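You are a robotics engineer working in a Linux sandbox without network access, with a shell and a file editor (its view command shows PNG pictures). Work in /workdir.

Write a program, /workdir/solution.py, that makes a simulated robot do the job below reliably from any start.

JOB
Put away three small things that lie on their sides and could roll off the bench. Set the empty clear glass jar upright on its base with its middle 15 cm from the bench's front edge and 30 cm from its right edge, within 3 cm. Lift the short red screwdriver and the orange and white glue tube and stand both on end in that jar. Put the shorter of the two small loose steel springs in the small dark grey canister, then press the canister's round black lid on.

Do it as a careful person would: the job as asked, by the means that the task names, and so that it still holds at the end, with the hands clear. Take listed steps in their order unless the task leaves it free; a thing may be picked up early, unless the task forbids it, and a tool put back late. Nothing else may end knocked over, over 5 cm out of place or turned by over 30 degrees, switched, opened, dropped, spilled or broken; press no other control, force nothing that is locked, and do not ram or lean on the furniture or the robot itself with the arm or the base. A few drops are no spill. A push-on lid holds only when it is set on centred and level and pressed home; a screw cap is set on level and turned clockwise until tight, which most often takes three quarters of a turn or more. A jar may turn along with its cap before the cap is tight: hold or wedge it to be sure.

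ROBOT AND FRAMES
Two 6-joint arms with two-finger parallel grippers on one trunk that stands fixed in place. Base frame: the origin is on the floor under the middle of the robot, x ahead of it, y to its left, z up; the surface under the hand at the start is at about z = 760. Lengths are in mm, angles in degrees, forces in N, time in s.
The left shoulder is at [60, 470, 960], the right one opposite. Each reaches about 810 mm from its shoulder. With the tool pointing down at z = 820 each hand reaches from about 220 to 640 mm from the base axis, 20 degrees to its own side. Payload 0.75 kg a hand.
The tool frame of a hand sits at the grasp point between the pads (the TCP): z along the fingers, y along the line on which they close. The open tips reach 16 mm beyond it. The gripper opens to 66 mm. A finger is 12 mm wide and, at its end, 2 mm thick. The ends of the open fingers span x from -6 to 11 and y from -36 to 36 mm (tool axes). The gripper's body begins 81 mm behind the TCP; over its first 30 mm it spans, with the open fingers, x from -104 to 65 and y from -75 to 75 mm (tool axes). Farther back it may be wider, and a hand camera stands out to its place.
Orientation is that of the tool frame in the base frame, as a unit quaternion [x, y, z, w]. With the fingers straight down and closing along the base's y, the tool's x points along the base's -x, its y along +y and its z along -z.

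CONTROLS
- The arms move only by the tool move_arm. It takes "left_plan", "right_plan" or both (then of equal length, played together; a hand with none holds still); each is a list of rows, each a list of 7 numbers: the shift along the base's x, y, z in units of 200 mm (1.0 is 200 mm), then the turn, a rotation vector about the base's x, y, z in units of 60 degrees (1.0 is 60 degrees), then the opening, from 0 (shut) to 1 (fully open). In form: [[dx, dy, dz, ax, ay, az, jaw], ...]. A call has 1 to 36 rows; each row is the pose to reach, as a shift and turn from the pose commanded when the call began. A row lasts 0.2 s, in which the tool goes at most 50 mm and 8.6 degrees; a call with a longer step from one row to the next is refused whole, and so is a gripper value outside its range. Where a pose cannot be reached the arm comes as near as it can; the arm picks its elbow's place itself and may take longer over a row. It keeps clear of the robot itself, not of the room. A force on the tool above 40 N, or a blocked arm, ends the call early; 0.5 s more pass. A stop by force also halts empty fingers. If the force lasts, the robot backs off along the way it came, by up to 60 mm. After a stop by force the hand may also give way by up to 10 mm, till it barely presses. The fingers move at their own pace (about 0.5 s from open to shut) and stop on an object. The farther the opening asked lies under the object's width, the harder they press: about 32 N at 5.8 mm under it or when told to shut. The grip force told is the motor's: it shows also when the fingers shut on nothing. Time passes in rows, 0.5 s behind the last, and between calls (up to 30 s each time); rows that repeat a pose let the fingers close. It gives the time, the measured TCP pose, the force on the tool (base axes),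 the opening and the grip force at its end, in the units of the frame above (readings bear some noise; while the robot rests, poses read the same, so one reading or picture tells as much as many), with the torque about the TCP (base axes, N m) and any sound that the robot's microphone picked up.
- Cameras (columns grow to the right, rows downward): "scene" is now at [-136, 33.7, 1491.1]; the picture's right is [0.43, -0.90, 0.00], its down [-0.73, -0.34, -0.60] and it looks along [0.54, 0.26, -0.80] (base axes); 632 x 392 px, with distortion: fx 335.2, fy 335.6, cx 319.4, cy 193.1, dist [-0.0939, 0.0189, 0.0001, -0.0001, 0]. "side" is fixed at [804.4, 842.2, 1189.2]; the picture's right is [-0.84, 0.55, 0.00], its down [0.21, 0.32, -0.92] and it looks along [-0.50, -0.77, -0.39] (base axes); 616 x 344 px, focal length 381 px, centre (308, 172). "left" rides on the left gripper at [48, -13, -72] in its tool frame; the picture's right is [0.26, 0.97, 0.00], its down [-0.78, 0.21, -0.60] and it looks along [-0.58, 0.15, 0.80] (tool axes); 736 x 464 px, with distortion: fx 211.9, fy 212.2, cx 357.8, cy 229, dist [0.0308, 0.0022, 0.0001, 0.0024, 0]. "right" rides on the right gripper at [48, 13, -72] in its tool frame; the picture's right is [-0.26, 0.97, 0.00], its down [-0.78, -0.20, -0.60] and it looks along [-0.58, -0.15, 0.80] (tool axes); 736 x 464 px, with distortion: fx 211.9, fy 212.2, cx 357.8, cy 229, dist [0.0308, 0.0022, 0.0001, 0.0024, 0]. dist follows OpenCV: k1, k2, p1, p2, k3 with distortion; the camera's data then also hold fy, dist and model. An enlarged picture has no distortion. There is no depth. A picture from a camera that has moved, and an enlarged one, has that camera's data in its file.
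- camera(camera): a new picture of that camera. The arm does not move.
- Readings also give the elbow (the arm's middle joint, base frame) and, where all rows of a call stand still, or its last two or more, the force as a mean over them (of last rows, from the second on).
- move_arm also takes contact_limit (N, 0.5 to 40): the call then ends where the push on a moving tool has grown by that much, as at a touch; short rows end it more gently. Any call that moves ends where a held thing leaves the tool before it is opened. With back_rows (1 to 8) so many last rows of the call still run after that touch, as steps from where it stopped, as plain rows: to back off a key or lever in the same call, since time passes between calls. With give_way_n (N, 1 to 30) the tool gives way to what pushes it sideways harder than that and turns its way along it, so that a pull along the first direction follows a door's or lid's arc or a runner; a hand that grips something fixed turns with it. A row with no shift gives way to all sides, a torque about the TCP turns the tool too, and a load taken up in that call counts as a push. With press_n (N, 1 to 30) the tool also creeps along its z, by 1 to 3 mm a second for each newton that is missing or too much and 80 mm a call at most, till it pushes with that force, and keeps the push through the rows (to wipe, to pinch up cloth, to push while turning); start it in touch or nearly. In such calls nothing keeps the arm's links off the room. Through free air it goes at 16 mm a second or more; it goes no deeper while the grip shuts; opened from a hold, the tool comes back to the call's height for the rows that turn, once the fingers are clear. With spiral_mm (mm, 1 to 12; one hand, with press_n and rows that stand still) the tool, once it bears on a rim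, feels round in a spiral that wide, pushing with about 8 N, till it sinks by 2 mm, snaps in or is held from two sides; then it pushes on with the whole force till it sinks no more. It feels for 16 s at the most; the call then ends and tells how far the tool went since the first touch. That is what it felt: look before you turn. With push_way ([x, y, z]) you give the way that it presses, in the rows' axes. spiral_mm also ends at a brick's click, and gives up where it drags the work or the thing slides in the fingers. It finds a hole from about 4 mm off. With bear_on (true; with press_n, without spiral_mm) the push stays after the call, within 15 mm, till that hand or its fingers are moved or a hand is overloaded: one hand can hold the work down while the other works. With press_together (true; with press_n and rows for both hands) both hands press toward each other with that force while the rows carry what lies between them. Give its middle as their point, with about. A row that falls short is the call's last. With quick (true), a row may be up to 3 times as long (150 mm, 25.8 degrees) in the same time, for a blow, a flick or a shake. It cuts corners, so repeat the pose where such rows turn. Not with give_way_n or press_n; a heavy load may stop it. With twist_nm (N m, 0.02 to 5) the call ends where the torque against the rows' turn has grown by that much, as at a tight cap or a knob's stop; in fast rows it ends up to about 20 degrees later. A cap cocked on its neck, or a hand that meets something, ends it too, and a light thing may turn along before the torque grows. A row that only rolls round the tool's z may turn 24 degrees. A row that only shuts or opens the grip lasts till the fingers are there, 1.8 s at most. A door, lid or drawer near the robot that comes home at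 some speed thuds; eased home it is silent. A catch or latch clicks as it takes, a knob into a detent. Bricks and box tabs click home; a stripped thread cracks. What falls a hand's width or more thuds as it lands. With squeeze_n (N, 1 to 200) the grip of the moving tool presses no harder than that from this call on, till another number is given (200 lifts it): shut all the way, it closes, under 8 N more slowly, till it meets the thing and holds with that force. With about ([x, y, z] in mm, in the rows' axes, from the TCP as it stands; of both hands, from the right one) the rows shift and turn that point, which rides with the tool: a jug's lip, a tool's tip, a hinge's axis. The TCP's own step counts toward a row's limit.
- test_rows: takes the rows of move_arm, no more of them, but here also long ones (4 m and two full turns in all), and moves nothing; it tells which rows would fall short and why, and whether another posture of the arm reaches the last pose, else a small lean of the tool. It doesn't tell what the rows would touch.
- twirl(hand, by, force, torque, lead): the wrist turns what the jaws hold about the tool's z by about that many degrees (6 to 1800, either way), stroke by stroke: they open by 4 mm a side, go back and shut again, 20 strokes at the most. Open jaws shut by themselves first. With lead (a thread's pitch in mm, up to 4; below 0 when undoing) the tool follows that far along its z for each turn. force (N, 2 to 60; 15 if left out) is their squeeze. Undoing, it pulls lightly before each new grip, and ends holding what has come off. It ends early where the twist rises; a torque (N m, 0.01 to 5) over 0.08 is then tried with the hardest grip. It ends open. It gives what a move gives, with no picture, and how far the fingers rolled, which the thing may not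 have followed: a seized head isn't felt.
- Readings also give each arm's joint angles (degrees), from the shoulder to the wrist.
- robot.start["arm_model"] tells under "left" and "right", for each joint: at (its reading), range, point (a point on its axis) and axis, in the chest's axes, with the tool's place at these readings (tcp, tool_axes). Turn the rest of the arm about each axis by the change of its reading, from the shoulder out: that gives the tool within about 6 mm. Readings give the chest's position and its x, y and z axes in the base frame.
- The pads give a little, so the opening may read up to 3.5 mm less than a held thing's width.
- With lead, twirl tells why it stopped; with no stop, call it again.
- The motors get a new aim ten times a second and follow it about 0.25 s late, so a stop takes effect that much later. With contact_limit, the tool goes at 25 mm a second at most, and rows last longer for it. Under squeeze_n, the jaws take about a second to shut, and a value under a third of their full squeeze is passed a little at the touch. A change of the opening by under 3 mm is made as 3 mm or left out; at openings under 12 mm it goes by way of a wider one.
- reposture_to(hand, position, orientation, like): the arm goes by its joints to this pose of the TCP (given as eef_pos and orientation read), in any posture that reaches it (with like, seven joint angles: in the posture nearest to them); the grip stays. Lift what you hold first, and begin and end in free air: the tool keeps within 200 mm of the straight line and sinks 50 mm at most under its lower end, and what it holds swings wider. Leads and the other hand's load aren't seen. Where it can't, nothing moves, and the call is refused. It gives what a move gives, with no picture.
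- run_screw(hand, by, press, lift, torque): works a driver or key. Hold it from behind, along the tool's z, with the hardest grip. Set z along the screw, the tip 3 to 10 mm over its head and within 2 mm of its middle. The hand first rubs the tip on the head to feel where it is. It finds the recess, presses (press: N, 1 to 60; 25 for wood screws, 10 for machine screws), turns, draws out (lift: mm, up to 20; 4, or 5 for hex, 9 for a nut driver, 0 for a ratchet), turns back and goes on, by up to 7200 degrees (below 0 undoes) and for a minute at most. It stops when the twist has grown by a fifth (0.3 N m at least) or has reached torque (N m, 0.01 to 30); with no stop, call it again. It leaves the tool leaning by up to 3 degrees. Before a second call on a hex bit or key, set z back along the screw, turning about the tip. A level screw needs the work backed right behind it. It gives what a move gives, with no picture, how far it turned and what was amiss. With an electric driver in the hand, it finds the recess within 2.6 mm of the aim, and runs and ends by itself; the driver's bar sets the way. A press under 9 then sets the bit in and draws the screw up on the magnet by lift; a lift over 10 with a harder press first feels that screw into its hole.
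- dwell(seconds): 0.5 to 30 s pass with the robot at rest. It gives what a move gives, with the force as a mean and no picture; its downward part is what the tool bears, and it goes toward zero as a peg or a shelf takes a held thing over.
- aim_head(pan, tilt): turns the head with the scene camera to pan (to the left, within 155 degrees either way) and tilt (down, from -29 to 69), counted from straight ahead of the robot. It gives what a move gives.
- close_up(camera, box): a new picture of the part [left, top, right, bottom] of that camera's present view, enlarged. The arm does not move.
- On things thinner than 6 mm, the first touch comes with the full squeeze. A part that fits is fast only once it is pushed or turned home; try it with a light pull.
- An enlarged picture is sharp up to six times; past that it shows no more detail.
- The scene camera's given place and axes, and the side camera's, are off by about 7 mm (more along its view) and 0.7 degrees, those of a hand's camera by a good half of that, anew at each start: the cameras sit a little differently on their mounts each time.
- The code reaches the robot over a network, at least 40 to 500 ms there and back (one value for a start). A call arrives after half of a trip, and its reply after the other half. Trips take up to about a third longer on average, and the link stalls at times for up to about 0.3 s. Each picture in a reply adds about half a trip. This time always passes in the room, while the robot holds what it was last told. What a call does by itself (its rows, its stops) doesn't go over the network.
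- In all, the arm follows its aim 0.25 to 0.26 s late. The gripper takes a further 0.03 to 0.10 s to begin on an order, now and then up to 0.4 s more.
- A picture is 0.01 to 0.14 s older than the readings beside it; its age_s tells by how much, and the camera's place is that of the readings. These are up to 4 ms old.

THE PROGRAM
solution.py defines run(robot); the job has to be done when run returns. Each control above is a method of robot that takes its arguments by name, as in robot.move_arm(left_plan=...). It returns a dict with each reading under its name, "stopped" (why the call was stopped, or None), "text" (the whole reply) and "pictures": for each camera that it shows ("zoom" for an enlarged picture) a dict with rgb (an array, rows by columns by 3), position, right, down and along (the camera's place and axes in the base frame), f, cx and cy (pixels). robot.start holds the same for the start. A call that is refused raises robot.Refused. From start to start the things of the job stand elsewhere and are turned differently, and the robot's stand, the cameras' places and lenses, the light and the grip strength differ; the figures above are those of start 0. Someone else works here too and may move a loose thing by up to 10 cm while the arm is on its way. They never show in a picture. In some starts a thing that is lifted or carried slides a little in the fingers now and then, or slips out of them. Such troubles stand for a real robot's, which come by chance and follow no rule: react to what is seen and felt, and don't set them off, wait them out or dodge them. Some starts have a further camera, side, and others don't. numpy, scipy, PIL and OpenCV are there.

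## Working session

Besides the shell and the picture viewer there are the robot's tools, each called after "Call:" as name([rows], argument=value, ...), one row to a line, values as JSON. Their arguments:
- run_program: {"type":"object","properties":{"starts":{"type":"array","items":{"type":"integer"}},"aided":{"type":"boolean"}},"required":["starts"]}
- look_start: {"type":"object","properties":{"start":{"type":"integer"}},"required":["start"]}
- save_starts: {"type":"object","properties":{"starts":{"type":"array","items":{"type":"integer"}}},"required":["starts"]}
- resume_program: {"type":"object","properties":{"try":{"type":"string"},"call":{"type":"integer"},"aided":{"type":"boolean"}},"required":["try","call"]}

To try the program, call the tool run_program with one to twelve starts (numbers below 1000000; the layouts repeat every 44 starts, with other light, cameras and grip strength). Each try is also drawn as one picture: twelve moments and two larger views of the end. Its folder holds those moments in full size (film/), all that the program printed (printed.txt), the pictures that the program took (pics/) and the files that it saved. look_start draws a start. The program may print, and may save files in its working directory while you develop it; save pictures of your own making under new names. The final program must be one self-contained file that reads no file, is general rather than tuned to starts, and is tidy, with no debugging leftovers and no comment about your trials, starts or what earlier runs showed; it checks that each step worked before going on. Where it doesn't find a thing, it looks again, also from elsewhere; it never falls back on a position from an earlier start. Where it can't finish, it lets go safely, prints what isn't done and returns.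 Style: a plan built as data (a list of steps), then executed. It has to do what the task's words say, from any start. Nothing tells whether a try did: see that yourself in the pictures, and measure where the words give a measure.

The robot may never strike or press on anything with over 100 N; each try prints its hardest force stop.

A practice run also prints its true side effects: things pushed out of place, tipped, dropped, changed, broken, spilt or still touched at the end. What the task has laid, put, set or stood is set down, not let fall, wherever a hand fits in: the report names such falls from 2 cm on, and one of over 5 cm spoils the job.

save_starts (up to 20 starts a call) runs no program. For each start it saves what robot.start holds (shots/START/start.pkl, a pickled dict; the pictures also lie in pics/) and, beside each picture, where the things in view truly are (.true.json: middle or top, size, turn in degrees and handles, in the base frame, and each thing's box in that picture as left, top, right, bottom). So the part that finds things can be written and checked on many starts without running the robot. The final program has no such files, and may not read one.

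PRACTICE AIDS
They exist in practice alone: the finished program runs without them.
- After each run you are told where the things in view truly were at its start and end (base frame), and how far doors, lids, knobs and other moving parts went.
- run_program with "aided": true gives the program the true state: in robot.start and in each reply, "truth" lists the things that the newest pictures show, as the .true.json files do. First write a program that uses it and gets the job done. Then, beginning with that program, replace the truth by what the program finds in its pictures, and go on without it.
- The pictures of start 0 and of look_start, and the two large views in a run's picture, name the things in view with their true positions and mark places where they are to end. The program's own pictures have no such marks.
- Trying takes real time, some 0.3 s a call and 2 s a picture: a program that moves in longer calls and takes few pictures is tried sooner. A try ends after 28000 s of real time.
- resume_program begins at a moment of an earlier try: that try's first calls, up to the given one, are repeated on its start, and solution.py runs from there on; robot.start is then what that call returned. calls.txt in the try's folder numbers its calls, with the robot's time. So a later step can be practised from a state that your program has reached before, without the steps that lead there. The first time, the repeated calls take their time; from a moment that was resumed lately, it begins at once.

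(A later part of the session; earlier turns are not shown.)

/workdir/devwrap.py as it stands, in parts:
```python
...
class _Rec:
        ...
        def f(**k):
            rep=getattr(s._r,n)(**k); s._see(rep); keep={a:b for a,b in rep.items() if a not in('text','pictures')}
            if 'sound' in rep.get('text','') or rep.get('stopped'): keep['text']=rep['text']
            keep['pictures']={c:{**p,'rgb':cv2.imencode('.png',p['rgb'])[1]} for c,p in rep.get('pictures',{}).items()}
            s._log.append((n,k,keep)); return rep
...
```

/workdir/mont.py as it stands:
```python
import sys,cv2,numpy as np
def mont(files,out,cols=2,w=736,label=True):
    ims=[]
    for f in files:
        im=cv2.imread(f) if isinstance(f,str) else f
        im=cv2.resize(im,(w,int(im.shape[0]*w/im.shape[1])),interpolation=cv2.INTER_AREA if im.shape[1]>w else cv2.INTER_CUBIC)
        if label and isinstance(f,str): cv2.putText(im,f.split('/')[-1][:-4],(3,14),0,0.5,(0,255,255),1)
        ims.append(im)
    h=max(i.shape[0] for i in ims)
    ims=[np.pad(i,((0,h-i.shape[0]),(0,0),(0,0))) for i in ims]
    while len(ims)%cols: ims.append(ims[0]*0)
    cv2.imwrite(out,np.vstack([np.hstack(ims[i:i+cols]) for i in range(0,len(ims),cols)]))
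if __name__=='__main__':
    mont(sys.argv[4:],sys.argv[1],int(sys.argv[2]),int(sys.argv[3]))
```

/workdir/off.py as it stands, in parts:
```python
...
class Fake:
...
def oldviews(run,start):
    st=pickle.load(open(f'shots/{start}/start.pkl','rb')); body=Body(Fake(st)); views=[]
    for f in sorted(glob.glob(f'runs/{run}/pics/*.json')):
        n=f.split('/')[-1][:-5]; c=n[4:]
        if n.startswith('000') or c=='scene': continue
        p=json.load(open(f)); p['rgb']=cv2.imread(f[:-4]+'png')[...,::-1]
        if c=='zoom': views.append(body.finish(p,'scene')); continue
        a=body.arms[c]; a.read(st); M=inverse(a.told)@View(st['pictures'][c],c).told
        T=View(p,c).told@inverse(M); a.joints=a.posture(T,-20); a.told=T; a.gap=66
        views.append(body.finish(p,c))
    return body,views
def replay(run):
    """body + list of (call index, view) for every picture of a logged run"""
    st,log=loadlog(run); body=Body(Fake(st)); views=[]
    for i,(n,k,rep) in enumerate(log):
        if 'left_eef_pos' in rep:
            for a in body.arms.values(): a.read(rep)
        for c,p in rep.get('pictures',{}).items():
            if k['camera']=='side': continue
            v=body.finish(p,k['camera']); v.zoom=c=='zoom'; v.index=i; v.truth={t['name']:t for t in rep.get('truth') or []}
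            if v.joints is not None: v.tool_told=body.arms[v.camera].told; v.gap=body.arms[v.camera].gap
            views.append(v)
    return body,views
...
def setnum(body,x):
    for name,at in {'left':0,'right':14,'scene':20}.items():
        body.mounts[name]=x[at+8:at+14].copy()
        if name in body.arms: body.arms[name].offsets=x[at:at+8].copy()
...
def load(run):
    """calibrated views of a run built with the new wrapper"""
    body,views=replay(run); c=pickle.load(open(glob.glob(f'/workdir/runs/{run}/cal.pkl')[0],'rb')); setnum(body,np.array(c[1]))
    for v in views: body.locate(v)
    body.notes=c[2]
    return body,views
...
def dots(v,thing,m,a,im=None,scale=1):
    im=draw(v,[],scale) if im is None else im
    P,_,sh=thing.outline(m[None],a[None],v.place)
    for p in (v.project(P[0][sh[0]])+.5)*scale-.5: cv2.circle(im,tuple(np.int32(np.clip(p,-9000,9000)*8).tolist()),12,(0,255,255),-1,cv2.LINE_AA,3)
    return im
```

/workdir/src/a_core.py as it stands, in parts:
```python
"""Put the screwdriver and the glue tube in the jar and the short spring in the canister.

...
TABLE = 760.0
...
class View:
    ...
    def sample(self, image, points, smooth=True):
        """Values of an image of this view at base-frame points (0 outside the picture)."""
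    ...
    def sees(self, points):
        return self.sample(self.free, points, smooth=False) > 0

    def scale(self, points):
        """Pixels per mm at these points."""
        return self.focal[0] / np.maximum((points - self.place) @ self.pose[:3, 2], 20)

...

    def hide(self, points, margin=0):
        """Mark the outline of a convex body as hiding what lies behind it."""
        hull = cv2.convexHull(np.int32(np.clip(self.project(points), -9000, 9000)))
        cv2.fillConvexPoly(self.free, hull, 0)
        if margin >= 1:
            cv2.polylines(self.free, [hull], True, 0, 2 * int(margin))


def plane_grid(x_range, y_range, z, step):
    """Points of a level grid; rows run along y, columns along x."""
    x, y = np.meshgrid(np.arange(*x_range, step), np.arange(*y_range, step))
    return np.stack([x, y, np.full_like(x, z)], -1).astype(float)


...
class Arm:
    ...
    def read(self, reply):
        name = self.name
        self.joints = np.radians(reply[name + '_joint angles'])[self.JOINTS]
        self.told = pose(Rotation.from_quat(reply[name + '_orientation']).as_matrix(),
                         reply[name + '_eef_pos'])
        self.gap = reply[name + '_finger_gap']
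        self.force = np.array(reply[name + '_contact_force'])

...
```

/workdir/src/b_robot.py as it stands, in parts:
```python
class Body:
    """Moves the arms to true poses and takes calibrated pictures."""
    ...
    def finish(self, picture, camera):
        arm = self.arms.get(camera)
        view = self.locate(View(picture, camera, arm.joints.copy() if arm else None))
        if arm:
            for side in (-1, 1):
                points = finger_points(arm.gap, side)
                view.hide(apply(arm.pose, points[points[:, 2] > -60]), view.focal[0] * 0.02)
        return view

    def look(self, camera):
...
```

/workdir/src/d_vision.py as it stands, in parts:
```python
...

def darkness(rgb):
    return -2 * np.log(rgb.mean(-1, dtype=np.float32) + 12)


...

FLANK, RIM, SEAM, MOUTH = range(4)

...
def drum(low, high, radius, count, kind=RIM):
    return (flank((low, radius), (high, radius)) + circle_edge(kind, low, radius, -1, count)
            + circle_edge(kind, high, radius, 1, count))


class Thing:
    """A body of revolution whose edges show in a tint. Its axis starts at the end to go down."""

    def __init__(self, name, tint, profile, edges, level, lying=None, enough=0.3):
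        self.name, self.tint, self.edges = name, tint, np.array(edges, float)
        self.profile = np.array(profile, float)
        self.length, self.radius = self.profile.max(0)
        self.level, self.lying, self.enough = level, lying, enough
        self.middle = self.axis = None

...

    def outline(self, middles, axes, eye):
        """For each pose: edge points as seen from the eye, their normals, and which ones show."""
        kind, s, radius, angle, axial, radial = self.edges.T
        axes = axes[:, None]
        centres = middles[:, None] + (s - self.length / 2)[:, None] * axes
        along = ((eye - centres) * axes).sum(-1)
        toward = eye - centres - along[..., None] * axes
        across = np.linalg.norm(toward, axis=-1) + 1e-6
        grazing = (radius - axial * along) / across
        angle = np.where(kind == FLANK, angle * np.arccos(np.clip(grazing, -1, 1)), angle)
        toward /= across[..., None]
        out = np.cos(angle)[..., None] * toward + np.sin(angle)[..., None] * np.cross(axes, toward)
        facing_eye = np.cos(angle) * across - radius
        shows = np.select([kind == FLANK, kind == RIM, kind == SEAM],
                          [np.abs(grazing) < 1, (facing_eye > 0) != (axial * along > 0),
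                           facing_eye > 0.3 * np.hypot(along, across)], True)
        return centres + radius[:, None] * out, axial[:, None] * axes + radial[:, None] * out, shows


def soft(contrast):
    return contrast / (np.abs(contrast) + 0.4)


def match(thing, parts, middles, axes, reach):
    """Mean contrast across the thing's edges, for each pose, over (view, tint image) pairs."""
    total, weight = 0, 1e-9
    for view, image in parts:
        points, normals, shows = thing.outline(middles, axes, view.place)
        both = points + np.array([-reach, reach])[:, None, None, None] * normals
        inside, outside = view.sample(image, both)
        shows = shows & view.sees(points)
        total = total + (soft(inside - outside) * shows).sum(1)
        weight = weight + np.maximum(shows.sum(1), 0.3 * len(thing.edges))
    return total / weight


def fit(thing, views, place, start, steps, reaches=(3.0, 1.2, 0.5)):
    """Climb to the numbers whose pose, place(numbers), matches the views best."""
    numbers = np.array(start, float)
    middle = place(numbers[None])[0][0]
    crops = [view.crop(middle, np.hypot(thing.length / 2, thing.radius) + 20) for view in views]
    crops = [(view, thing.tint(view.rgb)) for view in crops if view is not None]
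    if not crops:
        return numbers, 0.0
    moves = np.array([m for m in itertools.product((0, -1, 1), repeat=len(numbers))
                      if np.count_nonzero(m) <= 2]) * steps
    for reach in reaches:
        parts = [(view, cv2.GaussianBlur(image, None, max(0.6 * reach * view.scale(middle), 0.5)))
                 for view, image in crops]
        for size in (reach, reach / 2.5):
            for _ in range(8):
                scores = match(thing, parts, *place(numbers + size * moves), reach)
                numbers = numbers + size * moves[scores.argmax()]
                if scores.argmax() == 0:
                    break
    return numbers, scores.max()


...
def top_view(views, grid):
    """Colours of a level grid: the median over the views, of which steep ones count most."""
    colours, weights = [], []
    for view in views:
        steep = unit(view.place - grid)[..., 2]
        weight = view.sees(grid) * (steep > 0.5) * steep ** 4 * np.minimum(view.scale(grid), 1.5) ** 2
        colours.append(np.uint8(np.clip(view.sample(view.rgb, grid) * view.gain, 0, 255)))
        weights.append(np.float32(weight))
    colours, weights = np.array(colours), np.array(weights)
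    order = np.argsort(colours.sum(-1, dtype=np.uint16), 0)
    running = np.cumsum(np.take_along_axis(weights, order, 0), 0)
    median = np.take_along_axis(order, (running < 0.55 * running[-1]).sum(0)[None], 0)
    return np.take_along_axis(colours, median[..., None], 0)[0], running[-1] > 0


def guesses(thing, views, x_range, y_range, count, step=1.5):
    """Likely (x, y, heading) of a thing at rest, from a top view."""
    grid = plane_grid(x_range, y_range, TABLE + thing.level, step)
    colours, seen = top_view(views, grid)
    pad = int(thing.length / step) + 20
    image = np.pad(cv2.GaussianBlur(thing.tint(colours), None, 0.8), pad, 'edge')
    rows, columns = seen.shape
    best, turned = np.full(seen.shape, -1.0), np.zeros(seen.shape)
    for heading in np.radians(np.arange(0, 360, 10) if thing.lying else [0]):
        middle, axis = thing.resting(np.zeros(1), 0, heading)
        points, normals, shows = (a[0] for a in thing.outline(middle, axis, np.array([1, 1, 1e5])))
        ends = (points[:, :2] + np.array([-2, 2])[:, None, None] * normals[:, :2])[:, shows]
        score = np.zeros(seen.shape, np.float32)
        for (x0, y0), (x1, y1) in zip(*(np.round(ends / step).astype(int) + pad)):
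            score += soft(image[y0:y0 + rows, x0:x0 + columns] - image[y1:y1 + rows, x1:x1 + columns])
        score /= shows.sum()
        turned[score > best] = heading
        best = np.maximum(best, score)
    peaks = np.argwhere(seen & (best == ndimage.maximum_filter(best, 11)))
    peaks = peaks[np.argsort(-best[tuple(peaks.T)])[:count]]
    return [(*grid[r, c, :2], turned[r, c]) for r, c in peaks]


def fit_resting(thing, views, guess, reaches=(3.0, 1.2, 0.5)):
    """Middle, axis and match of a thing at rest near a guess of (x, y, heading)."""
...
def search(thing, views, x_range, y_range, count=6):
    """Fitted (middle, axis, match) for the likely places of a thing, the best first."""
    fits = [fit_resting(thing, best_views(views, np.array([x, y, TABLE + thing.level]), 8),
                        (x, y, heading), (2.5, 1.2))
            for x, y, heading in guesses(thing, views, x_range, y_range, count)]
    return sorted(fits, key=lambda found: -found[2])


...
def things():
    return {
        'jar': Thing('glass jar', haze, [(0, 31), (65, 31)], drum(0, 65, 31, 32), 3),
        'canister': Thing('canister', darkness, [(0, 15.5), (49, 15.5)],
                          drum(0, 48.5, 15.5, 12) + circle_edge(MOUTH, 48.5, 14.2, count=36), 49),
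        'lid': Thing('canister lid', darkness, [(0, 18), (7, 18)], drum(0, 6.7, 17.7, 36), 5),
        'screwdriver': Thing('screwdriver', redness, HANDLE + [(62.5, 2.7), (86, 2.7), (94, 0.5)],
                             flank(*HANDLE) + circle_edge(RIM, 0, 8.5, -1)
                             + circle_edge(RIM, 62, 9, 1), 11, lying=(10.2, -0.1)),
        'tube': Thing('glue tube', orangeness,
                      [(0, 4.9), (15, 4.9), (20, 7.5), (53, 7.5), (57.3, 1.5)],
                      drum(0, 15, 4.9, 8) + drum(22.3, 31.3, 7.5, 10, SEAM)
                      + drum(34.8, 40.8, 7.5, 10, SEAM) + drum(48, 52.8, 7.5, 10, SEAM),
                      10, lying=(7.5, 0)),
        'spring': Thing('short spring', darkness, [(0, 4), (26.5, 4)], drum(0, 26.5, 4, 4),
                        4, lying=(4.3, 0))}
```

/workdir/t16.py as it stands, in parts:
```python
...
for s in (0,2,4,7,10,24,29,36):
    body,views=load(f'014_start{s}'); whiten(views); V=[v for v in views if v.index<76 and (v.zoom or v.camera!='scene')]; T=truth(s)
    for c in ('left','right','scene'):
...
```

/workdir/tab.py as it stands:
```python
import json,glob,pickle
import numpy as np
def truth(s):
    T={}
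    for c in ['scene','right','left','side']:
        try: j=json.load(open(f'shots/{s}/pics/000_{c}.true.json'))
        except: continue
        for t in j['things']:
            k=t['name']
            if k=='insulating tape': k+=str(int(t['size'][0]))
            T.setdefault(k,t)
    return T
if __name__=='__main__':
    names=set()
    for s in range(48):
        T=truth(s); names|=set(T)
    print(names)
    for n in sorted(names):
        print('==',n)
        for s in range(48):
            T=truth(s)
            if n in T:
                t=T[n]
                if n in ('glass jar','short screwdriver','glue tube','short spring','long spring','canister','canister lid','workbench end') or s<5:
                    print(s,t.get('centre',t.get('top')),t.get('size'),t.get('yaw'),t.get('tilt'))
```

View /workdir/v/m.png

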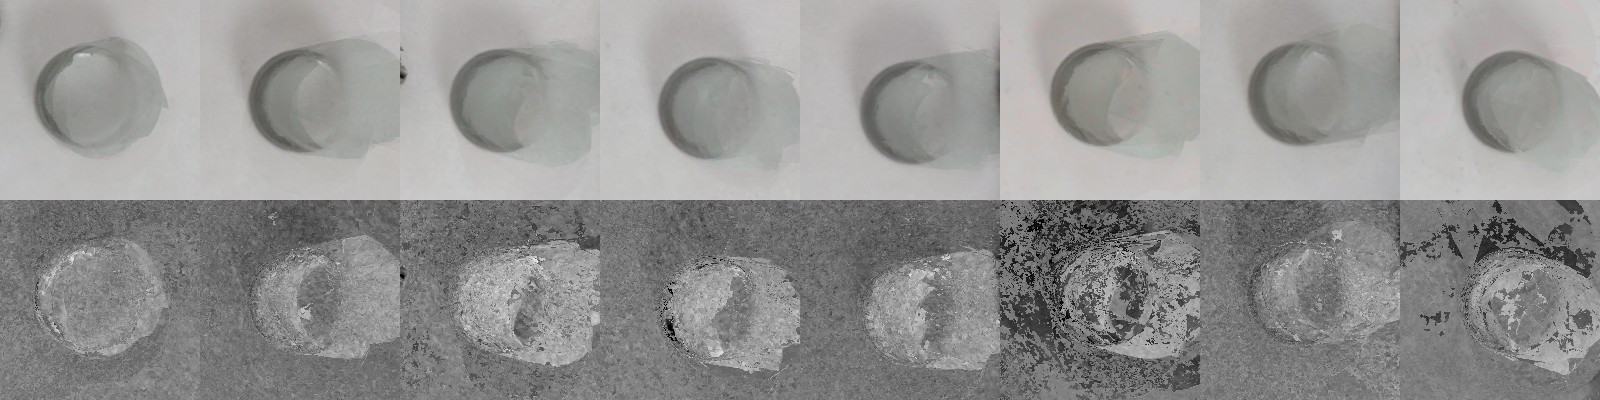

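```bash
cd /workdir; export OMP_NUM_THREADS=1; python3 - <<'E'
s=open('src/d_vision.py').read()
a=s.index("def darkness"); b=s.index("FLANK, RIM")
s=s[:a]+'''# A tint turns a picture (and its pixels per mm) into an image in which a thing is bright.

def darkness(rgb, scale=None):
    return -2 * np.log(rgb.mean(-1, dtype=np.float32) + 12)


def haze(rgb, scale):
    """Darkness, scaled up for the faint edges of glass."""
    return 4 * darkness(rgb)


def greyness(rgb, scale):
    """Mid grey, as bare steel looks from afar in a picture with a white bench."""
    low, high = np.float32(rgb.min(-1)), np.float32(rgb.max(-1))
    return np.clip(np.minimum(195 - high, low - 30) / 50, 0, 1) * (low > 0.7 * high)


def redness(rgb, scale):
    r, g, b = np.moveaxis(np.float32(rgb), -1, 0)
    return np.clip((r - np.maximum(g, b) - np.abs(g - b)) / (r + 15) * 3.5 - 0.5, 0, 1)


def orangeness(rgb, scale):
    r, g, b = np.moveaxis(np.float32(rgb), -1, 0)
    return np.clip(np.minimum(r - g, 2 * (g - b)) / (r + 15) * 4.5 - 0.5, 0, 1)


def coils(rgb, scale):
    """Patches that are ribbed as finely as a spring."""
    blur = lambda image, mm: cv2.GaussianBlur(image, None, mm * scale)
    ripple = np.abs(blur(darkness(rgb), 0.14) - blur(darkness(rgb), 0.4))
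    energy = blur(np.minimum(ripple, 0.12), 0.5)
    disc = cv2.getStructuringElement(cv2.MORPH_ELLIPSE, (int(2 * scale) * 2 + 1,) * 2)
    return 12 * cv2.morphologyEx(energy, cv2.MORPH_OPEN, disc)


'''+s[b:]
s=s.replace("lying=None, enough=0.3):","lying=None, faint=np.inf):").replace("self.level, self.lying, self.enough = level, lying, enough","self.level, self.lying, self.faint = level, lying, faint")
s=s.replace('''def soft(contrast):
    return contrast / (np.abs(contrast) + 0.4)


''','').replace('''    def outline(self''','''    def worth(self, contrast):
        """How well a step in the tint speaks for an edge of this thing."""
        return contrast / (np.abs(contrast) + 0.4) / (1 + (contrast / self.faint) ** 4)

    def outline(self''').replace("soft(","thing.worth(")
s=s.replace("total, weight = 0, 1e-9","total, weight = 0, 0.1 * len(thing.edges)").replace("weight + np.maximum(shows.sum(1), 0.3 * len(thing.edges))","weight + shows.sum(1)")
s=s.replace("thing.tint(view.rgb))","thing.tint(view.rgb, view.scale(middle)))").replace("thing.tint(colours)","thing.tint(colours, 1 / step)")
s=s.replace("np.uint8(np.clip(view.sample(view.rgb, grid) * view.gain, 0, 255))","view.sample(view.rgb, grid)")
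s=s.replace("drum(0, 65, 31, 32), 3)","drum(0, 65, 31, 32), 3, faint=4)")
s=s.replace("""'spring': Thing('short spring', darkness, [(0, 4), (26.5, 4)], drum(0, 26.5, 4, 4),
                        4, lying=(4.3, 0))}""","""'spring': Thing('short spring', coils, [(0, 4), (26.5, 4)], drum(0, 26.5, 4, 24),
                        4, lying=(4.3, 0)),
        'bar': Thing('short spring', greyness, [(0, 4), (26.5, 4)], drum(0, 26.5, 4, 24),
                        4, lying=(4.3, 0))}""")
open('src/d_vision.py','w').write(s)
s=open('src/a_core.py').read()
s=s.replace('''    def hide(self, points, margin=0):''','''    def balance(self):
        """Scale the colours so that the bench top comes out an even light grey."""
        grid = plane_grid((240, 640), (-140, 420), TABLE, 6)
        colours = np.float32(self.sample(self.rgb, grid)[self.sees(grid)])
        colours = colours[colours.min(1) > 0.7 * colours.max(1)]
        if len(colours) > 40:
            white = np.median(colours[colours.sum(1) >= np.median(colours.sum(1))], 0)
            self.rgb = np.uint8(np.clip(self.rgb * (200 / np.maximum(white, 90)), 0, 255))

    def hide(self, points, margin=0):''')
open('src/a_core.py','w').write(s)
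s=open('src/b_robot.py').read()
s=s.replace('''view.focal[0] * 0.02)
        return view''','''view.focal[0] * 0.02)
        view.balance()
        return view''')
open('src/b_robot.py','w').write(s)
s=open('off.py').read()
s=s.replace("def replay(run):","def replay(run,x=None):").replace("body=Body(Fake(st)); views=[]\n    for i,(n,k,rep)","body=Body(Fake(st)); views=[]\n    if x is not None: setnum(body,x)\n    for i,(n,k,rep)")
s=s.replace("body,views=replay(run); c=pickle.load(open(glob.glob(f'/workdir/runs/{run}/cal.pkl')[0],'rb')); setnum(body,np.array(c[1]))","c=pickle.load(open(f'/workdir/runs/{run}/cal.pkl','rb')); body,views=replay(run,np.array(c[1]))")
open('off.py','w').write(s)
E
cat > t15.py <<'E'
exec(open('off.py').read())
from tab import truth
N={'jar':'glass jar','canister':'canister','lid':'canister lid','screwdriver':'short screwdriver','tube':'glue tube','bar':'short spring'}
ims=[]
for s in map(int,sys.argv[1:]):
    body,views=load(f'014_start{s}'); V=[v for v in views if v.index<76 and (v.zoom or v.camera!='scene')]; T=truth(s); TH=things(); Z=[v for v in views if v.zoom]; o=f'{s}'
    for n,k in zip(N,range(3,9)):
        th=TH[n]; F=search(th,V,(200,760),(-260,580)); c=np.array(T[N[n]]['centre']); r=[np.linalg.norm((m-c)[:2])<14 for m,a,sc in F]
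        if not any(r): o+=f' | {n} MISSED'; continue
        i=r.index(True); m,a,sc=F[i]; other=max([f[2] for f,x in zip(F,r) if not x]+[0])
        if n=='bar': th=TH['spring']
        m2,a2,sc2=fit_resting(th,[Z[k]],(*m[:2],np.arctan2(a[1],a[0])))
        o+=f' | {n} {sc:.2f}/{other:.2f} close {sc2:.2f} {(m2-m)[:2].round(1).tolist()}'
        if len(ims)<18: ims.append(dots(Z[k],th,m2,a2))
    print(o)
mont(ims,'v/m.png',6,300)
E
python3 t15.py 0 24 4 2 7 10 29 36
```

```text
0 | jar 0.71/0.36 close 0.42 [0.5, 0.6] | canister 0.45/0.30 close 0.51 [-2.9, 0.6] | lid 0.74/0.41 close 0.55 [-0.3, -1.0] | screwdriver 0.49/0.24 close 0.43 [-1.4, -0.2] | tube 0.48/0.23 close 0.51 [1.5, 1.4] | bar 0.35/0.41 close 0.39 [-1.0, -2.4]
24 | jar 0.63/0.38 close 0.51 [1.8, 1.0] | canister 0.71/0.29 close 0.61 [-0.9, -0.4] | lid 0.78/0.44 close 0.51 [-0.5, 0.5] | screwdriver 0.54/0.25 close 0.45 [-1.2, 0.0] | tube 0.45/0.20 close 0.51 [1.5, -0.7] | bar 0.44/0.33 close 0.38 [2.8, -0.3]
4 | jar 0.59/0.35 close 0.21 [0.1, 2.9] | canister 0.59/0.29 close 0.48 [-0.5, -0.2] | lid 0.77/0.46 close 0.54 [-0.2, -0.2] | screwdriver 0.51/0.24 close 0.40 [-1.5, -0.2] | tube 0.52/0.24 close 0.52 [1.5, 1.2] | bar 0.41/0.39 close 0.40 [1.9, -0.8]
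2 | jar MISSED | canister 0.54/0.30 close 0.58 [-0.8, 0.3] | lid 0.78/0.46 close 0.55 [0.0, -0.4] | screwdriver 0.50/0.24 close 0.45 [-1.5, -0.3] | tube 0.53/0.25 close 0.51 [1.2, 2.0] | bar MISSEDTraceback (most recent call last):
  File "/workdir/t15.py", line 8, in <module>
    th=TH[n]; F=search(th,V,(200,760),(-260,580)); c=np.array(T[N[n]]['centre']); r=[np.linalg.norm((m-c)[:2])<14 for m,a,sc in F]
                                                              ~^^^^^^
KeyError: 'canister lid'
```

View /workdir/v/m.png

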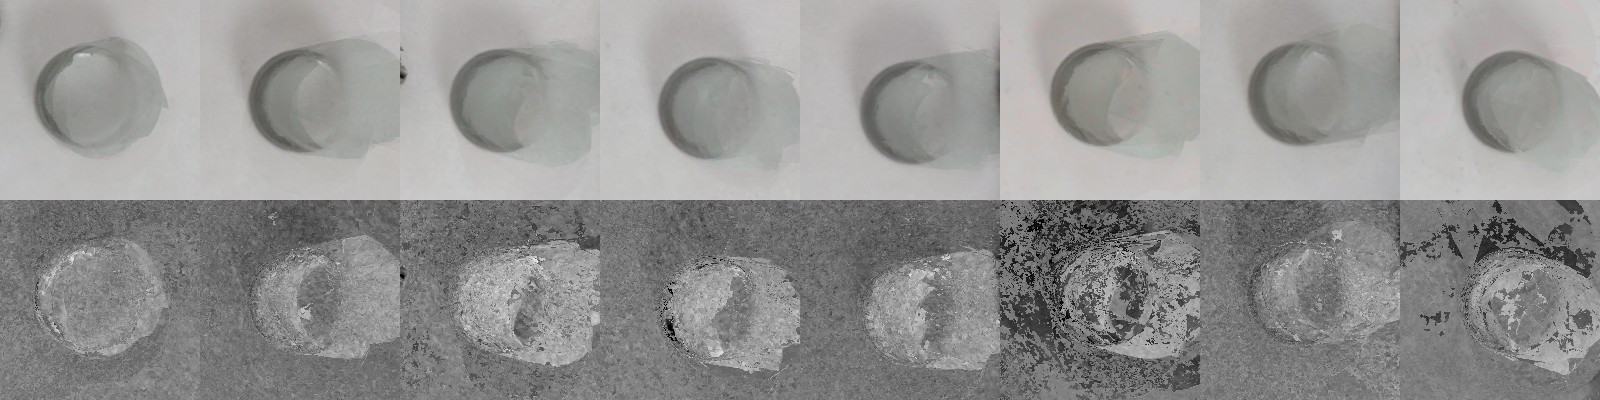

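```bash
cd /workdir && ls && ls src && wc -l src/*.py && cat src/a_core.py
```

```text
ba.py
ba_006_start10.pkl
ba_006_start3.pkl
build.py
calib1.py
devwrap.py
exp1.py
exp2.py
exp3.py
exp4.py
exp5.py
fing.py
fing2.py
fitk.py
geo.py
lib0.py
mont.py
off.py
pics
plot.py
ref10.npy
ref3.npy
runs
shots
solution.py
src
start0
stops.py
t1.py
t10.py
t11.py
t12.py
t13.py
t14.py
t15.py
t16.py
t2.py
t3.py
t4.py
t5.py
t6.py
t7.py
t8.py
t9.py
tab.py
v
a_core.py
b_robot.py
c_calib.py
d_vision.py
  293 src/a_core.py
  145 src/b_robot.py
  180 src/c_calib.py
  230 src/d_vision.py
  848 total
"""Put the screwdriver and the glue tube in the jar and the short spring in the canister.

The arms' readings are off by joint offsets, so the program first calibrates both arms and
the cameras against each other from pictures of the bench. All later poses are true poses in
the base frame (mm, radians unless a name says degrees), held as 4 x 4 matrices.
"""
import copy
import itertools

import cv2
import numpy as np
from scipy import ndimage, optimize
from scipy.spatial.transform import Rotation

TABLE = 760.0
UP = np.array([0.0, 0.0, 1.0])
OPEN = 66.0
PADS = np.array([3.0, 0.0, 16.0])  # middle between the ends of the fingers, in the tool frame
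# Cross sections of one finger: tool z, half width along x, inner and outer face along y.
FINGER = np.array([[16, 5.5, 0, 1.6], [0, 11, 1.4, 8], [-20, 18, 3.2, 17],
                   [-40, 26, 5, 25], [-55, 30, 6.3, 27], [-78, 30, 6.3, 27]])


class Trouble(Exception):
    """A step did not work out."""


# ---------------------------------------------------------------- geometry

def unit(v):
    v = np.asarray(v, float)
    return v / np.linalg.norm(v, axis=-1, keepdims=True)


def rot(vector):
    return cv2.Rodrigues(np.asarray(vector, float))[0]


def rotvec(matrix):
    return Rotation.from_matrix(matrix[:3, :3]).as_rotvec()


def pose(rotation, position):
    matrix = np.eye(4)
    matrix[:3, :3], matrix[:3, 3] = rotation, position
    return matrix


def inverse(matrix):
    return pose(matrix[:3, :3].T, -matrix[:3, :3].T @ matrix[:3, 3])


def apply(matrix, points):
    return np.asarray(points, float) @ matrix[:3, :3].T + matrix[:3, 3]


def shifted(matrix, by):
    return pose(matrix[:3, :3], matrix[:3, 3] + by)


def difference(target, now):
    """Shift and turn (base axes) that lead from one pose to another."""
    return target[:3, 3] - now[:3, 3], rotvec(target[:3, :3] @ now[:3, :3].T)


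def blend(first, last, share):
    shift, turn = difference(last, first)
    return pose(rot(turn * share) @ first[:3, :3], first[:3, 3] + shift * share)


def flat(degrees):
    """The level direction with this heading."""
    a = np.radians(degrees)
    return np.array([np.cos(a), np.sin(a), 0.0])


def heading_of(vector):
    return np.degrees(np.arctan2(vector[1], vector[0]))


def facing(heading, pitch=0.0, spin=0.0):
    """Tool axes: fingers down, swung forward by pitch along heading, spun about themselves."""
    return (rot(UP * np.radians(heading)) @ rot([0, -np.radians(pitch), 0])
            @ np.diag([-1.0, 1.0, -1.0]) @ rot(UP * np.radians(spin)))


def pads_at(rotation, point):
    """The tool pose that has the middle of the fingertips' ends at a point."""
    return pose(rotation, point - rotation @ PADS)


def skew(v):
    return np.cross(np.eye(3), np.asarray(v)[..., None, :])


def finger_points(gap, side):
    """Corners of one finger's cross sections in the tool frame."""
    return np.array([[PADS[0] + sx * half, side * (gap / 2 + y), z]
                     for z, half, *faces in FINGER for sx in (-1, 1) for y in faces])


# ---------------------------------------------------------------- cameras

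class View:
    """One picture with its camera model."""

    def __init__(self, picture, camera, joints=None):
        self.rgb = np.ascontiguousarray(picture['rgb'])
        self.camera, self.joints = camera, joints
        axes = np.array([picture['right'], picture['down'], picture['along']], float).T
        self.told = pose(Rotation.from_matrix(axes).as_matrix(), picture['position'])
        self.pose = self.told
        self.focal = np.array([picture['f'], picture.get('fy', picture['f'])], float)
        self.middle = np.array([picture['cx'], picture['cy']], float)
        dist = picture.get('dist')
        self.dist = np.zeros(5) if dist is None else np.array(dist, float)
        self.size = np.array(self.rgb.shape[1::-1])
        self.free = np.full(self.rgb.shape[:2], 255, np.uint8)

    @property
    def place(self):
        return self.pose[:3, 3]

    def project(self, points):
        """Pixels of base-frame points; far outside the picture for those behind the camera."""
        q = (np.asarray(points, float) - self.place) @ self.pose[:3, :3]
        depth = np.maximum(q[..., 2], 1e-3)
        x, y = np.clip(q[..., 0] / depth, -4, 4), np.clip(q[..., 1] / depth, -4, 4)
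        if self.dist.any():
            k1, k2, p1, p2, k3 = self.dist
            r2 = x * x + y * y
            gain = 1 + r2 * (k1 + r2 * (k2 + r2 * k3))
            x, y = (x * gain + 2 * p1 * x * y + p2 * (r2 + 2 * x * x),
                    y * gain + 2 * p2 * x * y + p1 * (r2 + 2 * y * y))
        return np.stack([x, y], -1) * self.focal + self.middle

    def sample(self, image, points, smooth=True):
        """Values of an image of this view at base-frame points (0 outside the picture)."""
        pixels = self.project(points).astype(np.float32)
        count = pixels.size // 2
        grid = np.zeros((-(-count // 1024) * 1024, 2), np.float32)
        grid[:count] = pixels.reshape(-1, 2)
        found = cv2.remap(image, grid.reshape(-1, 1024, 2), None,
                          cv2.INTER_LINEAR if smooth else cv2.INTER_NEAREST)
        tail = image.shape[2:]
        return found.reshape((-1,) + tail)[:count].reshape(pixels.shape[:-1] + tail)

    def sees(self, points):
        return self.sample(self.free, points, smooth=False) > 0

    def scale(self, points):
        """Pixels per mm at these points."""
        return self.focal[0] / np.maximum((points - self.place) @ self.pose[:3, 2], 20)

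    def crop(self, point, radius):
        """The part of the view that shows a ball round a point, or None."""
        pixels = self.project(point + radius * np.array(list(itertools.product((-1, 1), repeat=3))))
        low = np.clip(pixels.min(0), 0, self.size).astype(int)
        high = np.clip(pixels.max(0), 0, self.size).astype(int)
        if (high - low).min() < 8:
            return None
        part = copy.copy(self)
        window = slice(low[1], high[1]), slice(low[0], high[0])
        part.rgb, part.free = self.rgb[window].copy(), self.free[window].copy()
        part.middle, part.size = self.middle - low, high - low
        return part

    def balance(self):
        """Scale the colours so that the bench top comes out an even light grey."""
        grid = plane_grid((240, 640), (-140, 420), TABLE, 6)
        colours = np.float32(self.sample(self.rgb, grid)[self.sees(grid)])
        colours = colours[colours.min(1) > 0.7 * colours.max(1)]
        if len(colours) > 40:
            white = np.median(colours[colours.sum(1) >= np.median(colours.sum(1))], 0)
            self.rgb = np.uint8(np.clip(self.rgb * (200 / np.maximum(white, 90)), 0, 255))

    def hide(self, points, margin=0):
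        """Mark the outline of a convex body as hiding what lies behind it."""
        hull = cv2.convexHull(np.int32(np.clip(self.project(points), -9000, 9000)))
        cv2.fillConvexPoly(self.free, hull, 0)
        if margin >= 1:
            cv2.polylines(self.free, [hull], True, 0, 2 * int(margin))


def plane_grid(x_range, y_range, z, step):
    """Points of a level grid; rows run along y, columns along x."""
    x, y = np.meshgrid(np.arange(*x_range, step), np.arange(*y_range, step))
    return np.stack([x, y, np.full_like(x, z)], -1).astype(float)


# ---------------------------------------------------------------- arms

class Arm:
    """Kinematics of one arm, with the calibrated difference between read and true pose."""
    JOINTS = [0, 1, 3, 4, 5, 6]

    def __init__(self, name, start):
        model = start['arm_model'][name]
        chest = pose(np.array(start['chest axes']).T, start['chest position'])
        pick = lambda key: np.array([model[key][j] for j in self.JOINTS], float)
        self.name = name
        self.axes = unit(pick('axis')) @ chest[:3, :3].T
        self.points = apply(chest, pick('point'))
        self.zero, self.limits = np.radians(pick('at')), np.radians(pick('range'))
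        tool_axes = Rotation.from_matrix(np.array(model['tool_axes']).T).as_matrix()
        self.tool = chest @ pose(tool_axes, model['tcp'])
        self.offsets = np.zeros(8)
        self.read(start)
        self.commanded, self.jaw = self.told, self.gap / OPEN
        self.lead, self.bias, self.doubt = np.zeros(6), np.zeros(6), 1.0

    def read(self, reply):
        name = self.name
        self.joints = np.radians(reply[name + '_joint angles'])[self.JOINTS]
        self.told = pose(Rotation.from_quat(reply[name + '_orientation']).as_matrix(),
                         reply[name + '_eef_pos'])
        self.gap = reply[name + '_finger_gap']
        self.force = np.array(reply[name + '_contact_force'])

    def chain(self, joints):
        """Joint axes, points on them and the tool pose."""
        turn, shift = np.eye(3), np.zeros(3)
        axes, points = np.empty((6, 3)), np.empty((6, 3))
        for j, angle in enumerate(joints - self.zero):
            axes[j], points[j] = turn @ self.axes[j], turn @ self.points[j] + shift
            turn = turn @ rot(self.axes[j] * angle)
            shift = points[j] - turn @ self.points[j]
        return axes, points, pose(turn, shift) @ self.tool

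    def error_terms(self, joints):
        """Joint errors per calibration number: six offsets, sag of shoulder and elbow."""
        axes, points, tool = self.chain(joints)
        hand = apply(tool, [0, 0, -130])
        terms = np.c_[np.eye(6), np.zeros((6, 2))]
        for k, j in enumerate((1, 2)):
            terms[j, 6 + k] = axes[j] @ np.cross(hand - points[j], -UP) / 300
        return terms

    def correction(self, joints):
        """The rigid motion that takes read poses to true ones in this posture."""
        true = joints + self.error_terms(joints) @ self.offsets
        return self.chain(true)[2] @ inverse(self.chain(joints)[2])

    @property
    def pose(self):
        return self.correction(self.joints) @ self.told

    def solve(self, target, seed):
        """Joint angles near the seed that give this read pose, or None."""
        joints = np.array(seed, float)
        for _ in range(40):
            axes, points, tool = self.chain(joints)
            shift, turn = difference(target, tool)
            if np.linalg.norm(shift) < 0.02 and np.linalg.norm(turn) < 2e-4:
                return joints
            jacobian = np.r_[np.cross(axes, tool[:3, 3] - points).T, 200 * axes.T]
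            step = np.linalg.solve(jacobian.T @ jacobian + 4 * np.eye(6),
                                   jacobian.T @ np.r_[shift, 200 * turn])
            joints += step * min(1.0, 0.5 / np.abs(step).max())
        return None

    def posture(self, target, margin=3.0):
        """Read joint angles for a true pose (elbow up, wrist bent down), or None."""
        wrist = apply(target, [0, 0, -200]) - self.points[0]
        seed = np.radians([0, 20, 75, 0, 85, 0])
        now = self.chain(seed)[1][4] - self.points[0]
        seed[0] += self.axes[0, 2] * np.radians(heading_of(wrist) - heading_of(now))
        axes, _, tool = self.chain(seed)
        seed[5] += axes[5] @ rotvec(target[:3, :3] @ tool[:3, :3].T)
        joints = self.solve(target, seed)
        if joints is None:
            return None
        joints -= self.error_terms(joints) @ self.offsets
        joints = (joints + np.pi) % (2 * np.pi) - np.pi
        return joints if self.room(joints) > margin and joints[4] > 0.15 else None

    def command_for(self, told, joints):
        """The command that brings the arm to a read pose against its friction and sag.

        Each joint's lead runs from -1 to 1 over the band in which its friction holds it still.
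        """
        tool = self.chain(joints)[2]
        load = np.hypot(*(apply(tool, [0, 0, -150]) - self.points[1])[:2]) / 500
        lag = self.lead * [0.1, 0.72 + 0.45 * load, 0.45, 0.05, 0.2, 0.15]
        lag[1] -= 1.3 * load
        aim = self.chain(joints + np.radians(lag))[2] @ inverse(tool) @ told
        return pose(rot(self.bias[3:]) @ aim[:3, :3], aim[:3, 3] + self.bias[:3])

    def room(self, joints):
        """Degrees to the nearest joint limit; a stretched elbow counts as one."""
        spare = np.degrees(np.minimum(joints - self.limits[:, 0], self.limits[:, 1] - joints))
        spare[2] -= 14
        return spare.min()
```

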